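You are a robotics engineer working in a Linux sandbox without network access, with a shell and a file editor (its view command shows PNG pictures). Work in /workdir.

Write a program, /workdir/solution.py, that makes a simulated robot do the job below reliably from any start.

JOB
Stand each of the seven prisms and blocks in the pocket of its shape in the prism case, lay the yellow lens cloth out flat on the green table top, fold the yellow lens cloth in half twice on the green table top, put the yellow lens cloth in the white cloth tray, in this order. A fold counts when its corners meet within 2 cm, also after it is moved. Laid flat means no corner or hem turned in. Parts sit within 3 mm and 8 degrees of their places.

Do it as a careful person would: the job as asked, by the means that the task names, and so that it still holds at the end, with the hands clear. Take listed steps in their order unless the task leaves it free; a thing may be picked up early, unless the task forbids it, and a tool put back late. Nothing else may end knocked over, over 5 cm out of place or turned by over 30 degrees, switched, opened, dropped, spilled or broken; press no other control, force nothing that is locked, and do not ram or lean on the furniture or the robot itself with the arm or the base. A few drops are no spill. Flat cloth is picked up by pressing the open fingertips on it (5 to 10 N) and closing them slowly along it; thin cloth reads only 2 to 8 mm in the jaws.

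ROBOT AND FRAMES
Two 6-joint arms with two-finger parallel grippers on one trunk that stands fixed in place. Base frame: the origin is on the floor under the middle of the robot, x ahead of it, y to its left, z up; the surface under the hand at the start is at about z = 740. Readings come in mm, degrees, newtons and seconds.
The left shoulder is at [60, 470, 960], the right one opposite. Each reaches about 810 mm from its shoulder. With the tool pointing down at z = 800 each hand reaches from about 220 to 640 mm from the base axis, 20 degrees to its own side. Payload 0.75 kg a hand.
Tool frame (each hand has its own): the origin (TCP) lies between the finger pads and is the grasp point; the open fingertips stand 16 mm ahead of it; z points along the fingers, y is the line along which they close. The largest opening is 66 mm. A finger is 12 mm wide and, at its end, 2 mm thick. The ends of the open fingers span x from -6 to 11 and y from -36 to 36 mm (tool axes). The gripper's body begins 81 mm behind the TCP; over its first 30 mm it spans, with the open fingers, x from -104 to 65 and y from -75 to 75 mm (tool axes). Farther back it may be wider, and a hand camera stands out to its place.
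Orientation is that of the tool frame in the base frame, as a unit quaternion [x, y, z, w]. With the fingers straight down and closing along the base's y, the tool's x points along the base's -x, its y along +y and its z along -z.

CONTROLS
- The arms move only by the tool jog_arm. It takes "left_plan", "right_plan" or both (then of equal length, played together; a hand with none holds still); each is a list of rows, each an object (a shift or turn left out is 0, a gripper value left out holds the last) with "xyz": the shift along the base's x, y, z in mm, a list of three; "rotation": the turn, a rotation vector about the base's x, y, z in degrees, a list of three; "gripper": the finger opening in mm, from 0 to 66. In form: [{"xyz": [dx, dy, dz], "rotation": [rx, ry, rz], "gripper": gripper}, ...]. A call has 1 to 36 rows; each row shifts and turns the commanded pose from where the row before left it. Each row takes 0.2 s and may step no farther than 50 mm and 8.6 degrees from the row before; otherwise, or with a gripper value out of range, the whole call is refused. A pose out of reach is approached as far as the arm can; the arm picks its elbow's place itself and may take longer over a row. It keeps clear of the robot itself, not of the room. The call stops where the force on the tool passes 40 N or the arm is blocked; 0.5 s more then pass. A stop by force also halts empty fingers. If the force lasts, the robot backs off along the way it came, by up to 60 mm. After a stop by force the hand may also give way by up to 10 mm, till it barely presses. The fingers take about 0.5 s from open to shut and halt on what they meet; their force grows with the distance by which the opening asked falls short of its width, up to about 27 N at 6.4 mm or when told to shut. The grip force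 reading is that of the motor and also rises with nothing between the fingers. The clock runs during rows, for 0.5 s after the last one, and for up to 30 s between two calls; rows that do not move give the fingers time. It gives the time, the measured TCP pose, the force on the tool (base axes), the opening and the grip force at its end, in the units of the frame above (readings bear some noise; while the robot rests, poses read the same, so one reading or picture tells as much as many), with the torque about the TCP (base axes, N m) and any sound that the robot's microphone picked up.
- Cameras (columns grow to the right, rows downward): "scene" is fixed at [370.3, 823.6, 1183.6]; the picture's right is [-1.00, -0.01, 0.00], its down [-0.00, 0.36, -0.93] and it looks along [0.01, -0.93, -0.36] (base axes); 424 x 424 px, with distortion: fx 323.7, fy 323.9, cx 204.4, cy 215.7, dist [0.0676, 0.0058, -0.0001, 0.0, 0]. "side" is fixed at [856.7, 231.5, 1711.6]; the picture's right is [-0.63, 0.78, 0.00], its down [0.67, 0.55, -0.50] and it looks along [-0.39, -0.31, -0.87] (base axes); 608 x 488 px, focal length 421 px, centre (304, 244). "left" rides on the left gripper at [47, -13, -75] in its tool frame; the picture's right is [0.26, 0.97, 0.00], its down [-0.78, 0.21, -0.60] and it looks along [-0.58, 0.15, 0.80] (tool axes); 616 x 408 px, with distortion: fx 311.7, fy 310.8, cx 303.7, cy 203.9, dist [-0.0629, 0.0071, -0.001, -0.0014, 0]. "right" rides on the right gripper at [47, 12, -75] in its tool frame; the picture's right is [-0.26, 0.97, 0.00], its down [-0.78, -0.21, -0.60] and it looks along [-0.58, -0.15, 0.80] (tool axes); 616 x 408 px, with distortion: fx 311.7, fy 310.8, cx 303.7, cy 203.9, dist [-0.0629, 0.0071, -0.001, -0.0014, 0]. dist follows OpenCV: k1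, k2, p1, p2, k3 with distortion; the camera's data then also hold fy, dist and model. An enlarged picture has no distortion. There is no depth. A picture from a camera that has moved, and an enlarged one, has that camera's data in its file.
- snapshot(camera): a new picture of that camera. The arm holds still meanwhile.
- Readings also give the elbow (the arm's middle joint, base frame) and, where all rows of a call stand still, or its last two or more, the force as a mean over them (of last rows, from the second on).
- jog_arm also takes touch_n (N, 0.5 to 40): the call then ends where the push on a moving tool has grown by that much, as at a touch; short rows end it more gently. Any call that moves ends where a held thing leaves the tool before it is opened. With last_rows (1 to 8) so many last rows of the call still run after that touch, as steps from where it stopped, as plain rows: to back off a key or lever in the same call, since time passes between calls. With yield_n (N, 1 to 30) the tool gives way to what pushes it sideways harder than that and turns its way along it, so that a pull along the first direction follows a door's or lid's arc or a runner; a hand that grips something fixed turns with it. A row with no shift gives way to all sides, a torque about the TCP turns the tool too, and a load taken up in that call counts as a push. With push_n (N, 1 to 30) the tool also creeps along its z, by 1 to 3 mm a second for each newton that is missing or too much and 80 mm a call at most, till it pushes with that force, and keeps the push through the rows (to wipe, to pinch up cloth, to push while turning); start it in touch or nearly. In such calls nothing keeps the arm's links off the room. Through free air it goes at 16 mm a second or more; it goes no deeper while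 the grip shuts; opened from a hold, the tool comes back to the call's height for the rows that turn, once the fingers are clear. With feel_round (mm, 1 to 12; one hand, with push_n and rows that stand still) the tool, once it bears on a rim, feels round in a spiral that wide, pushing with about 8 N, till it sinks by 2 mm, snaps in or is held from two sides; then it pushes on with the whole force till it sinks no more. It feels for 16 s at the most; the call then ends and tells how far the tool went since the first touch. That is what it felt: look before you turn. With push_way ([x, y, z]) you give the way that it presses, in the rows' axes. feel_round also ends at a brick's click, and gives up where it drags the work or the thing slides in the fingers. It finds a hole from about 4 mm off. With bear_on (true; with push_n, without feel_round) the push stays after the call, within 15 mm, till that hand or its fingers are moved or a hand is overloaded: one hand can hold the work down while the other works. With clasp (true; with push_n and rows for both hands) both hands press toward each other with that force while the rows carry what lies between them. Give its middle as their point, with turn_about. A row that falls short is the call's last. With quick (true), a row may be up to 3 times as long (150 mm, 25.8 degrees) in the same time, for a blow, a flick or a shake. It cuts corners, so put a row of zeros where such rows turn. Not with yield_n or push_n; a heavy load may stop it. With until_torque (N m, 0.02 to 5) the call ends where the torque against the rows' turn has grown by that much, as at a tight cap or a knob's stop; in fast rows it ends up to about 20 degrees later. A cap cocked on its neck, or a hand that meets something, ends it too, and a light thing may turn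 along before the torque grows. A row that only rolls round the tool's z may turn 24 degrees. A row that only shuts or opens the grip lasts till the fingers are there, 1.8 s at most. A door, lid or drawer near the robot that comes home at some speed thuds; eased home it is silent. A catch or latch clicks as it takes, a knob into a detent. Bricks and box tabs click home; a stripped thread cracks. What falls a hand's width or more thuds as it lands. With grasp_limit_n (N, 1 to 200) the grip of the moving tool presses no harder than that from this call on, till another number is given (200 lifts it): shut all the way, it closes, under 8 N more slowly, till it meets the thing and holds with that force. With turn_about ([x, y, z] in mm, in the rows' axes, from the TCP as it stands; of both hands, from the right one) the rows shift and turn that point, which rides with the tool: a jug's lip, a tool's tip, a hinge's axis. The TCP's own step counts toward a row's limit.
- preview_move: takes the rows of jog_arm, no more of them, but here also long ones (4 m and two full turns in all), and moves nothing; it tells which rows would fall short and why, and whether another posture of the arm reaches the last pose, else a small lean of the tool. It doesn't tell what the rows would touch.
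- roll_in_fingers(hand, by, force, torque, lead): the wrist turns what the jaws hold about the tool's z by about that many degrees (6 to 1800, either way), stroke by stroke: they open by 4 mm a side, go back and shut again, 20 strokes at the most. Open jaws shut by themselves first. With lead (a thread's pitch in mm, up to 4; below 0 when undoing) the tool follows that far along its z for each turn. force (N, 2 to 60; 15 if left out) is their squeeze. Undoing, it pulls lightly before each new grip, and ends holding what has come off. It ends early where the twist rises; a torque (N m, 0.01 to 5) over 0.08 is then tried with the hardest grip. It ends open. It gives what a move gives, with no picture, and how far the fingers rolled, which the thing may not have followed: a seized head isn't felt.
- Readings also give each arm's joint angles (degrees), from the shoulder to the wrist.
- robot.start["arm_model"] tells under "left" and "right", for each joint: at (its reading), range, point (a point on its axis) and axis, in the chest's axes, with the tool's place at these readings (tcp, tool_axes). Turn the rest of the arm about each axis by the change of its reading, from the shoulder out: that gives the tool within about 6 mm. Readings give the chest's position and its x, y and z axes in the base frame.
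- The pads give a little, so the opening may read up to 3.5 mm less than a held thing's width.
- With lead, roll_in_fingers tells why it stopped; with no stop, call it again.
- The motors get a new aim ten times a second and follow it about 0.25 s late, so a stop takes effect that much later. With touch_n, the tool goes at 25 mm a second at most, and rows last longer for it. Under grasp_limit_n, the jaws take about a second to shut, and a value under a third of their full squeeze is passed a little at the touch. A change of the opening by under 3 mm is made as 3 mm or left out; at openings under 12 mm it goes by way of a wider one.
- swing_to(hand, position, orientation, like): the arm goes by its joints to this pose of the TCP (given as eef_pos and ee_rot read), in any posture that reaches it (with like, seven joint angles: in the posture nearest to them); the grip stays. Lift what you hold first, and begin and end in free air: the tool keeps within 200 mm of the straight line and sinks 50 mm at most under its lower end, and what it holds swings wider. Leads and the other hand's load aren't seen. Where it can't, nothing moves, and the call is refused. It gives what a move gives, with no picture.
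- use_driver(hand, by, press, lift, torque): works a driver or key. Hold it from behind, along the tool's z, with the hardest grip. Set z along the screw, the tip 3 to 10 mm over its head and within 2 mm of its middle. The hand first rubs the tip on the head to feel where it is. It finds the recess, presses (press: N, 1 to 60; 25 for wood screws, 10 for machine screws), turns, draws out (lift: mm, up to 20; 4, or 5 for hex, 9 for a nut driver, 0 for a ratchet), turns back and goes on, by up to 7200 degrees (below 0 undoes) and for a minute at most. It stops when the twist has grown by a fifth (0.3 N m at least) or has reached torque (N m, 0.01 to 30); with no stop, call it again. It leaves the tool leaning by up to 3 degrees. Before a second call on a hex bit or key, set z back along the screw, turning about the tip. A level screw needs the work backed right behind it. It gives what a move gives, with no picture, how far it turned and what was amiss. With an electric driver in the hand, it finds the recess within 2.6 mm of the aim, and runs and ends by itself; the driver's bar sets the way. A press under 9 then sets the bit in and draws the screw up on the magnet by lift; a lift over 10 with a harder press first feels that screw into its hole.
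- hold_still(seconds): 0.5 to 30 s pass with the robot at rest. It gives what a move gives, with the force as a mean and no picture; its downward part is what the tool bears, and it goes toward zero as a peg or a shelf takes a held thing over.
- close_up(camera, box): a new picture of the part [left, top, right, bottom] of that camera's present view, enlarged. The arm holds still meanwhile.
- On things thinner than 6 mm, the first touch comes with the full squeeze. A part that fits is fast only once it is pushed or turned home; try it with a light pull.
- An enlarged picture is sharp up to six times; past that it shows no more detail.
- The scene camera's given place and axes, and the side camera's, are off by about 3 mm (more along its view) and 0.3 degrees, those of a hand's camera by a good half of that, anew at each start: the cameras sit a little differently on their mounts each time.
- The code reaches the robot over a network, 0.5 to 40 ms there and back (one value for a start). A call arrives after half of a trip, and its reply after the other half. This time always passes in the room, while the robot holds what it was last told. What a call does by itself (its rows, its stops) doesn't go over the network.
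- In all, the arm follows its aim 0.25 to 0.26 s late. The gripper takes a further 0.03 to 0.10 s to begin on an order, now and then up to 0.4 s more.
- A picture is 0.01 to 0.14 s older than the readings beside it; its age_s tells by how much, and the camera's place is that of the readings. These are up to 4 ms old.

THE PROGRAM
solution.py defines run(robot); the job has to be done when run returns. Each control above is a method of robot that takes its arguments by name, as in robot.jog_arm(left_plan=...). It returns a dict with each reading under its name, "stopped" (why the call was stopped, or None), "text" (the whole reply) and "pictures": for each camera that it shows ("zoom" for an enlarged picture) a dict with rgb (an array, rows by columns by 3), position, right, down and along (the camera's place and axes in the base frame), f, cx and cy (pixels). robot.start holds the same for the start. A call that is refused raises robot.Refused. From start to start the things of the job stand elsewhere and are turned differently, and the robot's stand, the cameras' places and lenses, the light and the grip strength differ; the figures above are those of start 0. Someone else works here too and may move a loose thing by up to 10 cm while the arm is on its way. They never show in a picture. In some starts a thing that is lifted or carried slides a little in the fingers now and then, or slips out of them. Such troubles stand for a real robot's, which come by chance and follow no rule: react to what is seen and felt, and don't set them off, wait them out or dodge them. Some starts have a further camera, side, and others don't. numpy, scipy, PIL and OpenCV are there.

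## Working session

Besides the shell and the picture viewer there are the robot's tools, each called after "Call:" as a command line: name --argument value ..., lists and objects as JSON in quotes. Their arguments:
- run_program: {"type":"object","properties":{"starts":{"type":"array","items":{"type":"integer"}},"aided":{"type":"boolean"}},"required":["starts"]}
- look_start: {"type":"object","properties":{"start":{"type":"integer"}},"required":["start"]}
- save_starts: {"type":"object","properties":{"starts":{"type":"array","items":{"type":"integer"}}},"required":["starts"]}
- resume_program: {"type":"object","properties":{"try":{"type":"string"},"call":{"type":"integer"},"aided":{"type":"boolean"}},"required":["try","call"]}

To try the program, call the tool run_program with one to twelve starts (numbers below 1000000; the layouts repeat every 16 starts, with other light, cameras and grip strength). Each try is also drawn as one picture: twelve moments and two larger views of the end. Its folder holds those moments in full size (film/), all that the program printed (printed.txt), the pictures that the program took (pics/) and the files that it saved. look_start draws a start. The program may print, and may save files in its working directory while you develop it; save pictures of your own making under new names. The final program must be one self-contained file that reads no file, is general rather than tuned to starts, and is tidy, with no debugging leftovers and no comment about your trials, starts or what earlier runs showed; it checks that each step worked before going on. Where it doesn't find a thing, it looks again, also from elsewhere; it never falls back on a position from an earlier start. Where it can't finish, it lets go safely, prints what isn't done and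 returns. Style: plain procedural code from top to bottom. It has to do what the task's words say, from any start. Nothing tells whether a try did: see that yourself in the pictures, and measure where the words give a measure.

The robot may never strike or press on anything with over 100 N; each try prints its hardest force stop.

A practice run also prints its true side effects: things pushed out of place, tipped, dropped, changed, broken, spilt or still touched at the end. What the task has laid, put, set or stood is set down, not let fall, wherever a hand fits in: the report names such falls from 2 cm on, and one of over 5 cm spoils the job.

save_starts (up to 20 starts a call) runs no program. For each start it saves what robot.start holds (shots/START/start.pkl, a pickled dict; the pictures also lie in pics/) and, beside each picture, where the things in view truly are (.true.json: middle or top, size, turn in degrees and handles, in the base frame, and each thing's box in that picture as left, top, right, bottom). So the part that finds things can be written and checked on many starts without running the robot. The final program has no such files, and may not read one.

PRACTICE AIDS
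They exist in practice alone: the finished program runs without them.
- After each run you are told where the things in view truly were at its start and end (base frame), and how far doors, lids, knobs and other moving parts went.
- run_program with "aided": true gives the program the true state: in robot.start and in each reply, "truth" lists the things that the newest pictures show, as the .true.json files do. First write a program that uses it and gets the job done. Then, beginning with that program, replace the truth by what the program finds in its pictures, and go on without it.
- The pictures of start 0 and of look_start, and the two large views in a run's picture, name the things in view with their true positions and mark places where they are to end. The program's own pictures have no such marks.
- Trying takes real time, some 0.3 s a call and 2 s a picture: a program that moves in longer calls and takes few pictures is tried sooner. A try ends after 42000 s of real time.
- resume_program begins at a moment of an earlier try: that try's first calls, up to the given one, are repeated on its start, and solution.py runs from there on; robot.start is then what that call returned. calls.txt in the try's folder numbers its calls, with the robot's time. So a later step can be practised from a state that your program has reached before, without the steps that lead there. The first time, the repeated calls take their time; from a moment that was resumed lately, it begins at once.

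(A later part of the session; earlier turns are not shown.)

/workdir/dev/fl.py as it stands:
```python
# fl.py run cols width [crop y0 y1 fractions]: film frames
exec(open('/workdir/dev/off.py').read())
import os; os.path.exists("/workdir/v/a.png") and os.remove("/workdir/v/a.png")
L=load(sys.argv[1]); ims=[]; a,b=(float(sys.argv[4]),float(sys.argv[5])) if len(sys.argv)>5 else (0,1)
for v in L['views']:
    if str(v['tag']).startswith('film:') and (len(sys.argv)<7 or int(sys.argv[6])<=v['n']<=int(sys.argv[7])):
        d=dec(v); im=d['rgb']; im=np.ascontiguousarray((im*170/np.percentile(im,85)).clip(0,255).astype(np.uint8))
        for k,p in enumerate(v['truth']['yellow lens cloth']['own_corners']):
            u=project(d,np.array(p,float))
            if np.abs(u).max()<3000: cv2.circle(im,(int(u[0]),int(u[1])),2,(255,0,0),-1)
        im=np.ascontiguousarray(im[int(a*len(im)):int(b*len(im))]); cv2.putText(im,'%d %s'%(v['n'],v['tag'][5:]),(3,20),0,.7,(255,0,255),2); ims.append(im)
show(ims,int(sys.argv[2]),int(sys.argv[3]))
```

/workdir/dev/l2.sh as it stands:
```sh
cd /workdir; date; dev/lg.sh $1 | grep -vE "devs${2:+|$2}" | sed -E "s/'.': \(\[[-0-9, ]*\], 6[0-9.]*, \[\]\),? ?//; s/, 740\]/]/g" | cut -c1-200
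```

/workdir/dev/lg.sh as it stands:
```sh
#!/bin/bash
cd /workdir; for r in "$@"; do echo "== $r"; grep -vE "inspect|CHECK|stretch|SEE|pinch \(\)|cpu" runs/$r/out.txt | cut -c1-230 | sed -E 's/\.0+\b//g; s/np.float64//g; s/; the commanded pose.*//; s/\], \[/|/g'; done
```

```bash
cd /workdir && dev/l2.sh 072_start37; python3 dev/fl.py 072_start37 5 400
```

```text
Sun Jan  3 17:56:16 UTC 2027
== 072_start37
[93 182s] push_tray () -> True open 65.5 60.1
[95 186s] tray [ 360. -490.  743.] -9 [-10.   5.   0.]
[98 190s] RES flat max 413 []
[98 190s] fold once 3 [(69.18145211060673), (2.756804441792568)] [[534, 151|247, 137|251, -146|535, -140]]
[106 202s] EARLY 4.60 2.10
[107 213s] PINCH r 1 13 off 0 lean 15 ang 180 r 606 k3 d40 z10 open 2.10 touch [33. -3.] pin [22. -4.]
[107 213s] PINCH l 1 13 off 0 lean 15 ang 180 r 599 k2 d41 z13 open 1.90 touch [31.  4.] pin [21.  7.]
[107 213s]   grab () -> [32.3, 0.9, 0] open 1.9 2.1
[111 223s]    displacement [ 8.98 -9.49 -0.91] 74 85 2.59
[111 223s]    true [[444, -330, 741|415, -60, 741|305, -45, 859|298, -320, 863]]
[114 225s]    displacement [0.88 3.88 0.69] 51 85 1.24
[114 225s]    true [[448, -331, 741|415, -61, 741|378, -57, 791|373, -332, 797]]
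[120 230s]   probe down [[451, -336, 741|418, -59, 741|431, -54, 750|428, -326, 755]] {'l': ([403, -91, 749], 1.9), 'r': ([399, -291, 748], 2.1)}
[122 234s] fold_once () -> 3 open 35.7 36.3
[125 237s] RES fold1 max 283 ['2/1: +12 +5 +10', '3/0: -18 +6 +4']
[125 237s] MEASURES [133. 292. 141. 294.] 8
[149 276s] RES creased1 max 286 ['2/1: +13 +6 +9', '3/0: -13 +9 +5']
[149 276s] MEASURES [143. 288. 143. 295.] 14
[157 292s] PINCH r 2 14 off 0 lean 15 ang 180 r 528 k1 d54 z0 open 2.50 touch [40.  2.] pin [32.  6.]
[157 292s]   grab () -> [39.5, 2.2, 0] open 65.7 2.5
[159 297s]    displacement [-1.45  6.81 -0.3 ] 66 133 0.32
[159 297s]    true [[444, -332, 741|413, -262, 818|418, -269, 824|430, -323, 746]]
[161 299s]    displacement [0.45 0.08 0.17] 43 133 0.53
[161 299s]    true [[444, -332, 741|414, -280, 772|416, -284, 777|431, -322, 747]]
[166 302s]   probe down [[445, -330, 741|395, -283, 757|409, -288, 747|432, -320, 747]] {'r': ([364, -287, 750], 2.3)}
[169 304s]   probe opened [[445, -330, 741|398, -285, 763|410, -290, 752|432, -320, 747]] {'r': ([363, -282, 752], 21.8)}
[172 307s]   probe released [[445, -330, 741|395, -293, 767|399, -319, 773|432, -320, 747]] {'r': ([365, -336, 803], 21.8)}
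[172 307s] fold_again () -> True open 65.7 21.8
[174 310s] RES fold2 max 67 ['1/0: -50 +37 +26', '2/0: -46 +11 +32', '2/1: +4 -26 +6', '3/0: -13 +10 +6', '3/1: +37 -27 -20', '3/2: +33 -1 -26']
[174 310s] MEASURES [146. 143. 140. 139.] 4
[188 333s] RES creased2 max 67 ['1/0: -50 +35 +27', '2/0: -49 +10 +32', '2/1: +1 -25 +5', '3/0: -13 +10 +6', '3/1: +37 -25 -21', '3/2: +36 +0 -26']
[188 333s] MEASURES [142. 142. 142. 142.] 6
[195 345s] PINCH r 4 19 off 0 lean -15 ang 180 r 336 k2 d33 z32 open 5 touch [49.  2.] pin [46.  2.]
[195 345s]   grab () -> [48.7, 1.7, 0] open 65.7 5
[198 347s]   probe lifted [[412, -301, 786|397, -253, 817|403, -254, 829|420, -286, 805]] {'r': ([363, -254, 794], 4.6)}
[201 353s]   probe over [[386, -490, 883|397, -446, 921|404, -447, 933|415, -482, 912]] {'r': ([364, -446, 898], 4.6)}
[204 357s]   probe down [[391, -561, 745|390, -511, 777|396, -512, 789|410, -542, 778]] {'r': ([355, -510, 753], 4.6)}
[206 361s] stow () -> True open 65.7 40.1
[208 364s] RES stowed max 66 ['1/0: -30 +49 +32', '2/0: -21 +42 +30', '2/1: +9 -7 -2', '3/0: -3 +11 +5', '3/1: +27 -38 -27', '3/2: +18 -31 -25']
[208 364s] MEASURES [151. 128. 130. 127.] 16
[208 364s] FAILED None
[215 380s] push_tray () -> True open 65.7 60.1
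[218 384s] tray [ 392. -198.  743.] -9 [22. -6.  0.]
[218 384s] pushed [22. -6.  0.]
[218 384s] RES end max 65 ['1/0: -32 +48 +31', '2/0: -23 +43 +29', '2/1: +9 -5 -2', '3/0: -4 +11 +5', '3/1: +28 -37 -26', '3/2: +19 -32 -24']
```

View /workdir/v/a.png

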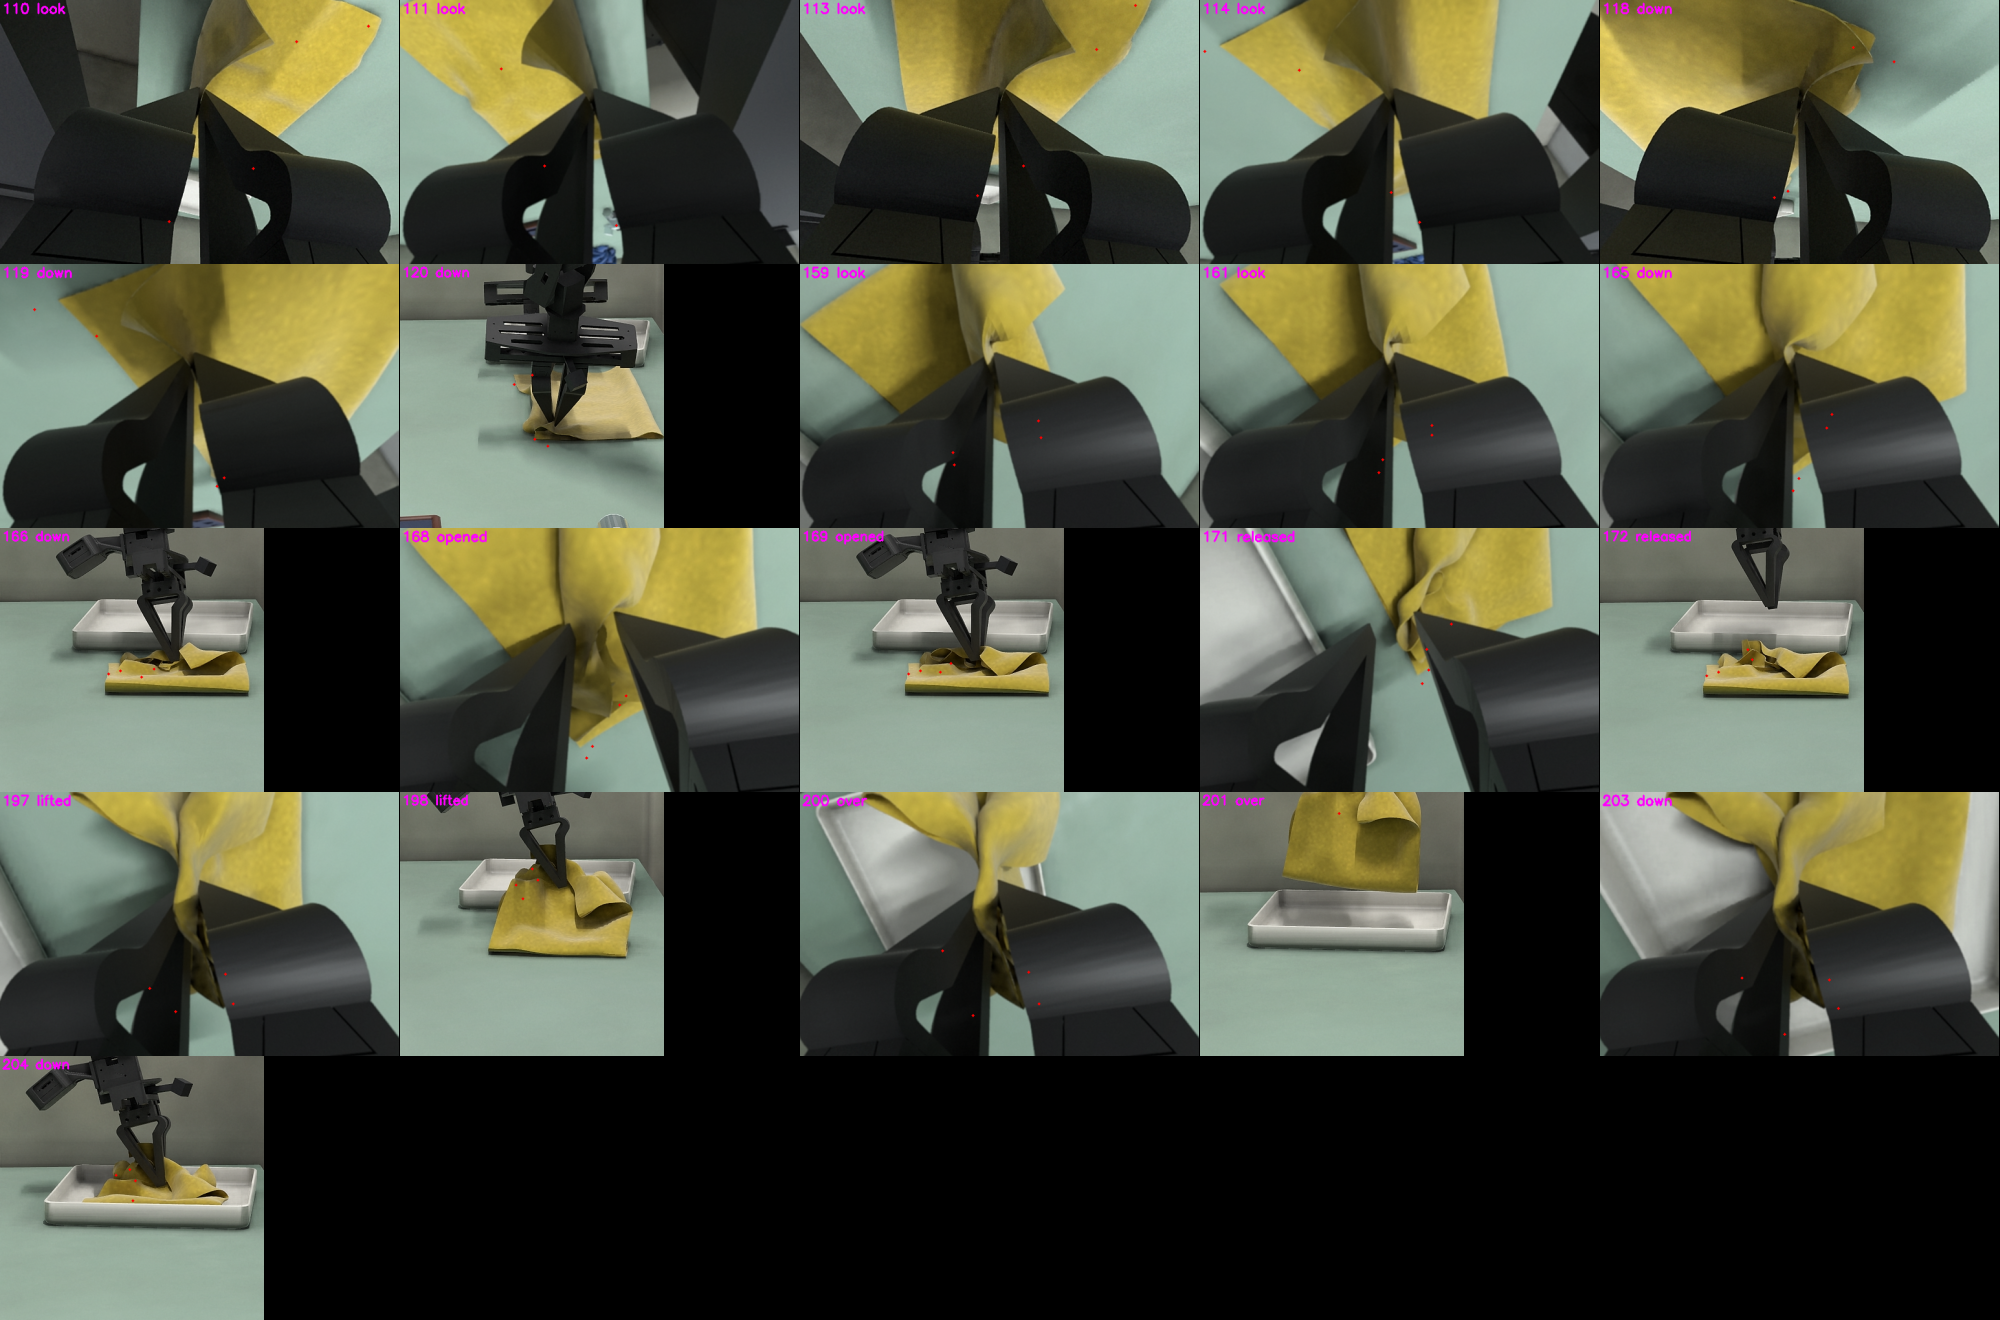

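```bash
cd /workdir && sleep 3 && cp v/a.png v/b.png
```

```text
(no output)
```

```bash
cd /workdir; for r in $(ls runs | awk -F_ '$1>=50 && $1<=69'); do echo "== $r"; grep -hE "RES|^\[[0-9 s]*\] (after|fold|FOLD|final|pairs)" runs/$r/out.txt | cut -c1-150 | tail -7; done | head -150
```

```text
== 050_start37
[112 194s] RES released max 292 plan 292 ['2/1: -3 +11 +2', '3/0: +4 -10 +10']
[124 206s] RES smoothed max 288 plan 288 ['2/1: -7 +8 +5', '3/0: +1 -9 +9']
[127 210s] RES fold1 max 288 plan 288 ['2/1: +7 -8 +5', '3/0: -1 +9 +9']
[153 243s] RES released max 150 plan 150 ['3/2: -22 +32 -11']
[164 254s] RES smoothed max 156 plan 156 ['3/2: -19 +28 -8']
[182 266s] RES fold2 max 156 plan 156 ['3/2: -19 +28 -8']
== 051_start37
[130 211s] RES before max 288 plan 288 ['2/1: +7 -8 +5', '3/0: -1 +9 +9']
[157 246s] RES after max 261 plan 261 ['2/1: +7 -13 +1', '3/0: +3 +1 +14']
[160 250s] RES before max 261 plan 261 ['2/1: +7 -13 +1', '3/0: +3 +1 +14']
[178 271s] RES after max 269 plan 269 ['2/1: -3 -19 +1', '3/0: -42 +5 +7']
== 052_start37
[112 194s] RES released max 291 plan 291 ['2/1: +1 +11 +12', '3/0: +3 -13 +11']
[115 198s] RES fold1 max 291 plan 291 ['2/1: -1 -11 +12', '3/0: -3 +13 +11']
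== 053_start37
== 054_start37
== 055_start37
[153 238s] RES off max 282 plan 281 ['2/1: +7 -8 +5', '3/0: +2 +0 +20']
[176 267s] RES off max 284 plan 284 ['2/1: +5 -6 +4', '3/0: +1 +1 +18']
[199 297s] RES off max 253 plan 253 ['2/1: +5 -3 +0', '3/0: -1 -2 +9']
== 056_start37
[140 234s] RES released max 64 plan 64 ['1/0: -29 +10 -1', '2/0: +6 -44 +3', '2/1: +35 -54 +4', '3/0: -9 +6 +11', '3/1: +19 -4 +12', '3/2: -15 +50 +8'
[143 239s] RES fold2 max 64 plan 64 ['1/0: -30 +1 -1', '2/0: +18 -41 +3', '2/1: +49 -42 +4', '3/0: -11 +3 +11', '3/1: +20 +1 +12', '3/2: -29 +43 +8']
[151 254s] RES pinched max 66 plan 66 ['1/0: +27 -12 -1', '2/0: -5 +46 +2', '2/1: -32 +58 +3', '3/0: +8 -6 +10', '3/1: -19 +6 +11', '3/2: +13 -52 +8']
[153 258s] RES hanging max 82 plan 81 ['1/0: -6 -15 -37', '2/0: -68 -9 -13', '2/1: -63 +6 +24', '3/0: +13 -3 -4', '3/1: +18 +12 +33']
[155 263s] RES down max 76 plan 76 ['1/0: +20 -13 +0', '2/0: -12 +56 +2', '2/1: -32 +69 +2', '3/0: +5 -1 +6', '3/1: -15 +12 +6', '3/2: +17 -57 +4']
[158 267s] RES released max 75 plan 75 ['1/0: +20 -12 +0', '2/0: -14 +55 +0', '2/1: -34 +67 +0', '3/0: +6 -1 +7', '3/1: -14 +11 +7', '3/2: +20 -56 +7'
[160 270s] RES tray max 75 plan 75 ['1/0: -18 +15 +0', '2/0: +5 -56 +0', '2/1: +23 -71 +0', '3/0: -6 +2 +7', '3/1: +12 -13 +7', '3/2: -11 +58 +7']
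== 057_start37
[166 264s] RES step max 188 plan 188 ['2/1: +15 -25 +3', '3/0: -1 +22 +8']
[168 269s] RES step max 55 plan 37 ['1/0: +6 +5 +29', '2/0: +12 -24 +48', '2/1: +6 -29 +19', '3/0: -16 -0 +24', '3/1: -22 -5 -5', '3/2: -28 +24 -24']
[170 271s] RES step max 56 plan 55 ['1/0: +34 -14 +8', '2/0: +15 -53 +10', '2/1: -19 -39 +2', '3/0: -3 -15 +0', '3/1: -37 -1 -8', '3/2: -18 +38 -10']
[172 273s] RES step max 66 plan 64 ['1/0: +9 -24 +16', '2/0: -4 -64 +15', '2/1: -13 -40 -1', '3/0: -15 -27 -1', '3/1: -24 -3 -17', '3/2: -11 +37 -16']
[174 276s] RES step max 54 plan 54 ['1/0: -22 +4 +3', '2/0: -47 -27 +0', '2/1: -25 -31 -3', '3/0: -26 +4 +0', '3/1: -4 -0 -3', '3/2: +21 +31 +0']
[179 284s] RES fold2 max 52 plan 52 ['1/0: -21 +5 +3', '2/0: -45 -26 +0', '2/1: -24 -31 -3', '3/0: -26 +4 +0', '3/1: -5 -1 -3', '3/2: +19 +30 +0']
== 058_start37
[154 236s] RES opened max 111 plan 110 ['2/1: -6 -5 +4', '3/0: +10 -3 +21']
[156 236s] RES away max 111 plan 110 ['2/1: -6 -5 +4', '3/0: +10 -3 +21']
[160 241s] RES end max 110 plan 110 ['2/1: -6 -5 +4', '3/0: +10 -2 +21']
== 059_start37
== 060_start37
== 061_start37
[208 332s] RES opened max 76 plan 75 ['1/0: -63 -42 +13', '2/0: -2 -21 +37', '2/1: +61 +21 +24', '3/0: -9 -2 +8', '3/1: +54 +40 -5', '3/2: -7 +19 -29'
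[211 334s] RES away max 93 plan 91 ['1/0: -55 -51 +18', '2/0: +36 -40 +0', '3/0: -9 -2 +8', '3/1: +46 +49 -10', '3/2: -45 +39 +8']
[215 340s] RES end max 93 plan 91 ['1/0: -53 -53 +18', '2/0: +37 -39 +0', '3/0: -9 -2 +8', '3/1: +44 +51 -10', '3/2: -46 +37 +8']
== 062_start37
== 063_start37
[194 303s] RES released max 107 plan 107 ['1/0: -65 -14 -1', '3/0: -33 -13 +7', '3/1: +32 +1 +8']
[219 335s] RES creased max 107 plan 107 ['1/0: -60 -21 -1', '3/0: -30 -15 +8', '3/1: +30 +6 +9']
== 064_start37
[175 259s] RES swept max 23 plan 23 ['1/0: +20 +9 -2', '2/0: +16 +5 +0', '2/1: -4 -4 +2', '3/0: -2 +1 -2', '3/1: -22 -8 +0', '3/2: -18 -4 -2']
[190 273s] RES end max 23 plan 23 ['1/0: +19 +9 -2', '2/0: +16 +5 +0', '2/1: -3 -4 +2', '3/0: -3 +2 -2', '3/1: -22 -7 +0', '3/2: -19 -3 -2']
== 065_start37
[200 289s] RES seen max 25 plan 25 ['1/0: -19 -11 -2', '2/0: -15 -7 +0', '2/1: +4 +4 +2', '3/0: +4 -2 -2', '3/1: +23 +9 +0', '3/2: +19 +5 -2']
[210 304s] RES pinched max 22 plan 22 ['1/0: -18 -11 -4', '2/0: -15 -7 -2', '2/1: +3 +4 +2', '3/0: +3 -3 -4', '3/1: +21 +8 +0', '3/2: +18 +4 -2']
[213 307s] RES step max 49 plan 49 ['1/0: -47 -12 -1', '2/0: -44 -8 +0', '2/1: +3 +4 +1', '3/0: -21 -10 -1', '3/1: +26 +2 +0', '3/2: +23 -2 -1']
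[216 309s] RES step max 56 plan 53 ['1/0: -50 -18 -19', '2/0: -47 -14 -17', '2/1: +3 +4 +2', '3/0: -21 -15 -18', '3/1: +29 +3 +1', '3/2: +26 -1 -1']
[219 312s] RES step max 56 plan 53 ['1/0: -51 -16 +15', '2/0: -50 -14 +14', '2/1: +1 +2 -1', '3/0: -29 -14 +1', '3/1: +22 +2 -14', '3/2: +21 +0 -13']
[222 314s] RES step max 61 plan 61 ['1/0: -59 -16 +0', '2/0: -57 -14 +1', '2/1: +2 +2 +1', '3/0: -29 -15 +1', '3/1: +30 +1 +1', '3/2: +28 -1 +0']
[226 318s] RES released max 61 plan 61 ['1/0: -59 -16 +0', '2/0: -57 -14 +1', '2/1: +2 +2 +1', '3/0: -29 -15 +1', '3/1: +30 +1 +1', '3/2: +28 -1 +0']
== 066_start37
[233 343s] RES released max 20 plan 20 ['1/0: -3 -13 -1', '2/0: -6 -19 +0', '2/1: -3 -6 +1', '3/0: +1 -2 -1', '3/1: +4 +11 +0', '3/2: +7 +17 -1']
[236 346s] RES end max 20 plan 20 ['1/0: -3 -13 -1', '2/0: -6 -19 +0', '2/1: -3 -6 +1', '3/0: +1 -2 -1', '3/1: +4 +11 +0', '3/2: +7 +17 -1']
[245 362s] RES pinched max 63 plan 47 ['1/0: -31 -35 -41', '2/0: -14 -26 +4', '2/1: +17 +10 +45', '3/0: -18 -10 -9', '3/1: +13 +25 +32', '3/2: -4 +15 
[247 365s] RES hanging max 70 plan 69 ['1/0: -30 -62 -10', '2/0: -27 -57 +9', '2/1: +3 +5 +19', '3/0: -33 -50 -11', '3/1: -3 +12 -1', '3/2: -6 +7 -20'
[249 370s] RES down max 57 plan 48 ['1/0: -28 -39 -31', '2/0: -16 -33 +13', '2/1: +12 +6 +44', '3/0: -19 -17 -7', '3/1: +9 +22 +24', '3/2: -3 +16 -20'
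[252 374s] RES released max 32 plan 32 ['1/0: -15 -19 -2', '2/0: -18 -26 -2', '2/1: -3 -7 +0', '3/0: -6 -7 -2', '3/1: +9 +12 +0', '3/2: +12 +19 +0']
[255 377s] RES end max 32 plan 32 ['1/0: -15 -19 -2', '2/0: -18 -26 -2', '2/1: -3 -7 +0', '3/0: -6 -7 -2', '3/1: +9 +12 +0', '3/2: +12 +19 +0']
== 067_start37
[228 337s] RES hanging max 54 plan 34 ['1/0: +5 -33 -42', '2/0: +4 -32 -38', '2/1: -1 +1 +4', '3/0: -3 -6 -21', '3/1: -8 +28 +21', '3/2: -6 +26 +17']
[230 343s] RES down max 54 plan 32 ['1/0: +6 -32 -43', '2/0: +4 -31 -39', '2/1: -2 +1 +4', '3/0: -2 -5 -21', '3/1: -8 +27 +22', '3/2: -6 +26 +18']
[233 347s] RES released max 45 plan 43 ['1/0: +33 -28 -12', '2/0: -2 -30 -12', '2/1: -35 -2 +0', '3/0: +10 -3 -12', '3/1: -23 +25 +0', '3/2: +12 +28 +
[244 365s] RES pinched max 59 plan 35 ['1/0: +18 -18 -48', '2/0: +17 -31 -47', '2/1: -1 -13 +1', '3/0: -5 -3 -24', '3/1: -22 +15 +24', '3/2: -22 +28 +
[246 368s] RES hanging max 60 plan 43 ['1/0: +12 -28 -44', '2/0: +11 -41 -43', '2/1: -1 -13 +1', '3/0: -8 -8 -22', '3/1: -20 +20 +22', '3/2: -19 +33 +
[248 374s] RES down max 60 plan 41 ['1/0: +16 -25 -45', '2/0: +16 -38 -44', '2/1: -1 -13 +1', '3/0: -4 -6 -22', '3/1: -21 +19 +23', '3/2: -20 +33 +22'
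[251 378s] RES released max 43 plan 42 ['1/0: +27 -33 -10', '2/0: +2 -40 -15', '2/1: -25 -8 -5', '3/0: +11 -8 -16', '3/1: -16 +25 -6', '3/2: +8 +33 -1
== 068_start37
[112 188s] RES opened max 292 plan 292 []
[114 188s] RES away max 292 plan 292 []
[137 220s] RES swept max 289 plan 289 []
== 069_start37
[171 293s] RES fold2 max 30 ['1/0: -8 +17 +4', '2/0: -14 +25 +8', '2/1: -6 +8 +4', '3/0: -5 +10 +0', '3/1: +3 -7 -4', '3/2: +9 -15 -8']
[171 293s] MEASURES [142. 154. 156. 144.] 11
[187 321s] RES creased2 max 25 ['1/0: -6 +16 +3', '2/0: -9 +22 +8', '2/1: -3 +6 +5', '3/0: -3 +10 +0', '3/1: +3 -6 -3', '3/2: +6 -12 -8']
[187 321s] MEASURES [145. 153. 149. 146.] 8
[202 351s] RES stowed max 44 ['1/0: -14 +14 -6', '2/0: -17 +23 -2', '2/1: -3 +9 +4', '3/0: +22 +31 -20', '3/1: +36 +17 -14', '3/2: +39 +8 -18']
[202 351s] MEASURES [145. 151. 145. 138.] 10
[211 367s] RES end max 43 ['1/0: -13 +14 -6', '2/0: -16 +23 -2', '2/1: -3 +9 +4', '3/0: +23 +31 -19', '3/1: +36 +17 -13', '3/2: +39 +8 -17']
```

```bash
cd /workdir && ls -t dev/e*.py | head -24 | tr '\n' ' '; for n in 47 48 49 50 51 52 53 54 55 56; do echo "--- e$n"; cat dev/e$n.py | cut -c1-200 | head -14; done
```

```text
dev/e62.py dev/e61.py dev/e60.py dev/e59.py dev/e58.py dev/e57.py dev/e56.py dev/e55.py dev/e54.py dev/e53.py dev/e52.py dev/e51.py dev/e50.py dev/e49.py dev/e45.py dev/e48.py dev/e47.py dev/e46.py dev/e44.py dev/e43.py dev/e42.py dev/e41.py dev/e40.py dev/e34.py --- e47
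def level_test(sets,rolls,gape=57.3):
    def poses(r,z):
        out={}
        for h,(p,yaw,lean) in sets.items():
            way=dict(point=lifted(p,TABLE_Z),yaw=yaw,lean=lean,gape=gape,corner=dict(inward=yaw+90.))
            out[h]=pinch_pose(way,z,np.radians(r)*gape)
        return out
    swing_all({h:posture_for(h,p) for h,p in poses(0.,60.).items()},grip=gape)
    rec={h:[] for h in sets}
    for r in rolls:
        move({h:[p] for h,p in poses(r,9.).items()},15.); settle(poses(r,7.),1.5,1); m0={h:np.array(world['readings'][h+'_moment']) for h in sets}
        move({h:[p] for h,p in poses(r,-2.).items()},4.)
        o=take_readings(world['robot'].jog_arm(push_n=7.,push_way=[0,0,-1],**{h+'_plan':[{}]*5 for h in sets}))
        for h,(p,yaw,lean) in sets.items():
--- e48
def staged(hand,corner,gape,depth,drop,stages=(36,22,10,0)):
    CLOTH_PINCHES['test']=[(gape,depth,drop)]*3
    way=pinch_stances(hand,corner,['test'],lambda yaw:0.5*abs(wrap(yaw+90-corner['inward'],180)))[0]
    c=inspect({hand:way})[hand]; way.update(corner=c,point=pinch_point(c,depth),gape=gape,drop=drop); world[hand]['stance']=way
    FILM[0]=box_corners(way['point']+[0,0,15],[45,10,25])
    P=lambda z:pinch_pose(way,z,drop)
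    move({hand:[P(40.),P(13.)]},15.,{hand:gape}); settle({hand:P(8.)},1.5,2); move({hand:[P(-2.)]},4.)
    ax=bearing(closing_way(c,way['yaw'])-90.)
    def note(o): log('   gape',opening(hand),'torque',float(np.array(o[hand+'_moment'])@ax),'drop',float(tool(hand)[1][2,1]*np.sign(tool(hand)[1][:,1]@bearing(c['inward']))*opening(hand)),o['stopped']
    o=take_readings(world['robot'].jog_arm(push_n=7.,push_way=[0,0,-1],bear_on=True,**{hand+'_plan':[{}]*4})); note(o); shots('pressed',('scene',))
    for g in stages:
        left=opening(hand); rows=int((left-g)/4)+1; gapes=np.linspace(left,g,rows+1); step=(left-g)/rows/2*bearing(closing_way(c,way['yaw']))
        plan=[{'gripper':float(a),'xyz':step.tolist(),'rotation':r.tolist()} for a,r in zip(gapes[1:],np.diff(roll_for(way,drop,gapes),axis=0))]+[{},{}]
        o=take_readings(world['robot'].jog_arm(push_n=7.,push_way=[0,0,-1],bear_on=True,**{hand+'_plan':plan})); note(o); shots('g%d'%g,('scene',))
--- e49
def main(robot):
    resume(robot); ex,ey=np.eye(3)[:2]; q=quadrangle(see_cloth(),0.); mid=q.mean(0); along=heading(q[0]+q[1]-q[2]-q[3]); log(q.round().tolist())
    FILM[0]=box_corners([400,-30,820],[120,50,85])
    for k in range(3):
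        if not grab(dict(right=dict(at=mid,inward=along,angle=180.,square=True,inside=True)),dict(right='pleat')): return
        shots('pinched',('scene','right'))
        if opening('right')>2.4: break
        release(['right'],44.)
    log('true centre',TC().mean(0))
    out=bearing(0.)
    if not hang_and_lay(['right'],np.array([330.,-50,740]),out,-90.,125.): return
    set_grips(dict(right=30.),4); lift_off(['right'],40.); q=finish('fold2',0.,np.array([400.,-50,740])); shots('end',('scene',))
def run(robot): dev_run(robot,main)
--- e50
def classic(q, side, shares, plies, roll=40., top=90., low=12., ahead=0., cams=('scene',)):
    spots = {h: on_side(q, side, s) for h, s in shares.items()}; hands = list(spots); cams = tuple(hands) + cams
    chosen = grab(spots, {h: plies for h in hands})
    if chosen is None: return False
    shots('pinched', cams); log(TC().round().astype(int).tolist())
    out = bearing(spots[hands[0]]['inward']); axis = np.cross(UP, out); ways = {}
    for h, s in shares.items():
        first = world[h]['pin']; inset = (first - lifted(spots[h]['at'], TABLE_Z)) @ out
        last = lifted(on_side(q, (side + 2) % 4, 1 - s)['at'], TABLE_Z) - (inset - ahead) * out
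        ways[h] = [lifted(first + t * (last - first), TABLE_Z + z) for t, z in ((.06, .25 * top), (.22, .65 * top), (.45, top), (.6, top), (.8, .62 * top), (.94, .3 * top), (1., low))]
    turns = [to_matrix(axis * roll * t) for t in (0, .1, .4, .6, .85, 1, 1)]
    for a, b in ((0, 2), (2, 4), (4, 7)):
        if not convey({h: w[a:b] for h, w in ways.items()}, turns[a:b], 18.): return False
        shots('step%d' % b, cams); log(TC().round().astype(int).tolist())
--- e51
def main(robot):
    resume(robot); q=quadrangle(see_cloth(),0.); log(q.round().tolist(), TC().round().tolist())
    FILM[0]=box_corners([390,60,760],[90,100,20]); shots('before',('scene',))
    inward=bearing(on_side(q,1)['inward'])[:2]
    dab('left',[on_side(q,1,s)['at']+4*inward for s in (.04,.19,.34,.5)],0.); swing('left',rest('left'))
    dab('right',[on_side(q,1,s)['at']+4*inward for s in (.66,.81,.96)],0.); swing('right',rest('right'))
    shots('after',('scene',))
    q=quadrangle(see_cloth(),0.); log(q.round().tolist(), TC().round().tolist()); checkpoint('creased')
    FILM[0]=box_corners([400,0,860],[120,100,130])
    one_reverse('right',q,2,.6,2,np.array([400.,-90,740]),bearing(90.))
def run(robot): dev_run(robot,main)
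--- e52
def main(robot):
    resume(robot); swing('left',rest('left')); push_tray(150.); world['tray']=find_tray(watch(world['tray'][0]-150*world['tray'][1][:,1]))
    swing('left',rest('left'))
    drag(dict(right=(np.array([390.,-110,740]),np.array([10.,-150,0]))))
    world['cloth']=np.array([400.,-140,740]); q=quadrangle(see_cloth(),0.); log(q.round().tolist(), TC().round().tolist()); checkpoint('ready')
    FILM[0]=box_corners([400,-140,790],[120,100,60])
    classic(q,0,dict(right=.42),2,roll=50.,low=20.)
    world['cloth']=np.array([400.,-200,740]); q=quadrangle(see_cloth(),0.); log(sides(q)); folded('end',-90.); checkpoint('fold2')
def run(robot): dev_run(robot,main)
--- e53
def trial(q, side, share, drop, force, gape=50., depth=14.):
    CLOTH_PINCHES[2][0]=(gape,depth,drop); world['force']=force
    spot=on_side(q,side,share); ways=pinch_stances('right',spot,[2],lambda yaw:.5*abs(wrap(yaw+90-spot['inward'],180)))
    if not ways: log('no way'); return
    w=ways[0]; ch={'right':w}; c=inspect(ch)
    if c is None: return
    w.update(corner=c['right'],point=pinch_point(c['right'],depth),gape=gape,depth=depth,drop=drop); world['right']['stance']=w
    T=TC(); _pc(ch); o=opening('right'); pin=turn(2,-spot['inward'])@(tip('right')-lifted(w['corner']['at'],TABLE_Z))
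    lift_off(['right'],22.); world['tag']='film:%.1f %dN %.1f'%(drop,force,o); look('right'); world['tag']=None; o2=opening('right'); T1=TC()
    lift_off(['right'],-15.); open_outward({'right':outer_way('right',0.)},44.); lift_off(['right'],35.); look('right'); T2=TC()
    log('TRIAL side %d %.2f lean %d drop %.1f F %d -> %.1f %.1f pin %s moved %s'%(side,share,w['lean'],drop,force,o,o2,pin.round(),(T2-T)[:,:2].mean(0).round()),rel(3,0,0),rel(2,1,0))
def main(robot):
    resume(robot); V=[(1.3,7),(1.9,14),(1.9,7),(1.3,14),(2.5,14),(1.9,20)]; n=0
    sites=[(2,.35),(0,.35),(3,.5),(3,.2),(3,.8),(2,.65),(0,.65),(3,.35),(3,.65),(2,.35),(0,.35),(3,.5),(3,.2),(3,.8),(2,.6),(0,.6),(3,.35),(3,.65)]
--- e54
def main(robot):
    resume(robot); q=quadrangle(see_cloth(),0.); log(q.round().tolist()); true_corners('start')
    FILM[0]=box_corners([470,-90,820],[170,70,90])
    if not one_reverse('right',q,2,2,np.array([460.,-90,740]),bearing(180.)): return
    world['cloth']=np.array([390.,-90,740]); q=quadrangle(see_cloth(),0.); log(q.round().tolist(),sides(q)); checkpoint('fold2')
    FILM[0]=box_corners([390,-90,760],[100,70,20]); shots('folded',('scene',))
    crease('right',q,1,(.08,.36,.64,.92)); q=quadrangle(see_cloth(),0.); log(q.round().tolist(),sides(q)); shots('creased',('scene',)); folded('creased',180.); checkpoint('creased')
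def run(robot): dev_run(robot,main)
--- e55
def main(robot):
    resume(robot); swing('right',rest('right')); FILM[0]=box_corners([400,80,770],[100,70,30]); out=bearing(90.)
    unroll('left',[420.,36.],out)
    move({'left':[shifted(tool('left'),6*UP),shifted(tool('left'),9*UP+40*out),shifted(tool('left'),35*UP+55*out)]},10.); shots('swept',('left','scene')); folded('swept',90.)
    unroll('left',[420.,85.],out); lift_off(['left'],40.); shots('ironed',('left','scene'))
    q=quadrangle(see_cloth(),0.); log(q.round().tolist(),sides(q)); folded('end',90.); checkpoint('unrolled')
def run(robot): dev_run(robot,main)
--- e56
def main(robot):
    resume(robot); tray=world['tray']; way=-tray[1][:,1]; q=quadrangle(world['outline'],0.)
    FILM[0]=box_corners([390,-220,770],[110,200,40])
    spine=lifted(on_side(q,2)['at'],TABLE_Z); target=lifted(tray[0]-way*160,TABLE_Z)
    swing('right',rest('right'))
    drag({'left':(lifted(q.mean(0),TABLE_Z+3),target-spine)}); folded('dragged',-90.); world['cloth']=target-75*way
    q=quadrangle(see_cloth(),0.); log(q.round().tolist(),sides(q)); folded('seen',-90.); checkpoint('dragged')
    spot=on_side(q,2); grab({'right':spot},{'right':2}); cams=('right','scene'); shots('pinched',cams); folded('pinched',-90.)
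    spin=wrap(heading(-way)-spot['inward']); first=world['right']['pin']; at=lambda u,z: lifted(tray[0]+u*way,TABLE_Z+z)
    for n,steps in enumerate(([(first+15*UP,0.),(at(-150,42),spin),(at(-105,52),spin)],[(at(-40,52),spin)],[(at(20,45),spin)],[(at(42,30),spin),(at(44,13),spin)])):
        convey_bar(steps,15.); shots('step%d'%n,cams); folded('step',-90.)
    open_outward({'right':outer_way('right',spin)},36.); lift_off(['right'],45.); shots('released',cams); folded('released',-90.)
    world['cloth']=tray[0]; world['tag']='film:top'; watch(tray[0],330.); world['tag']=None; log(TRUTH['yellow lens cloth'],TRUTH['white cloth tray']); checkpoint('tray')
def run(robot): dev_run(robot,main)
```

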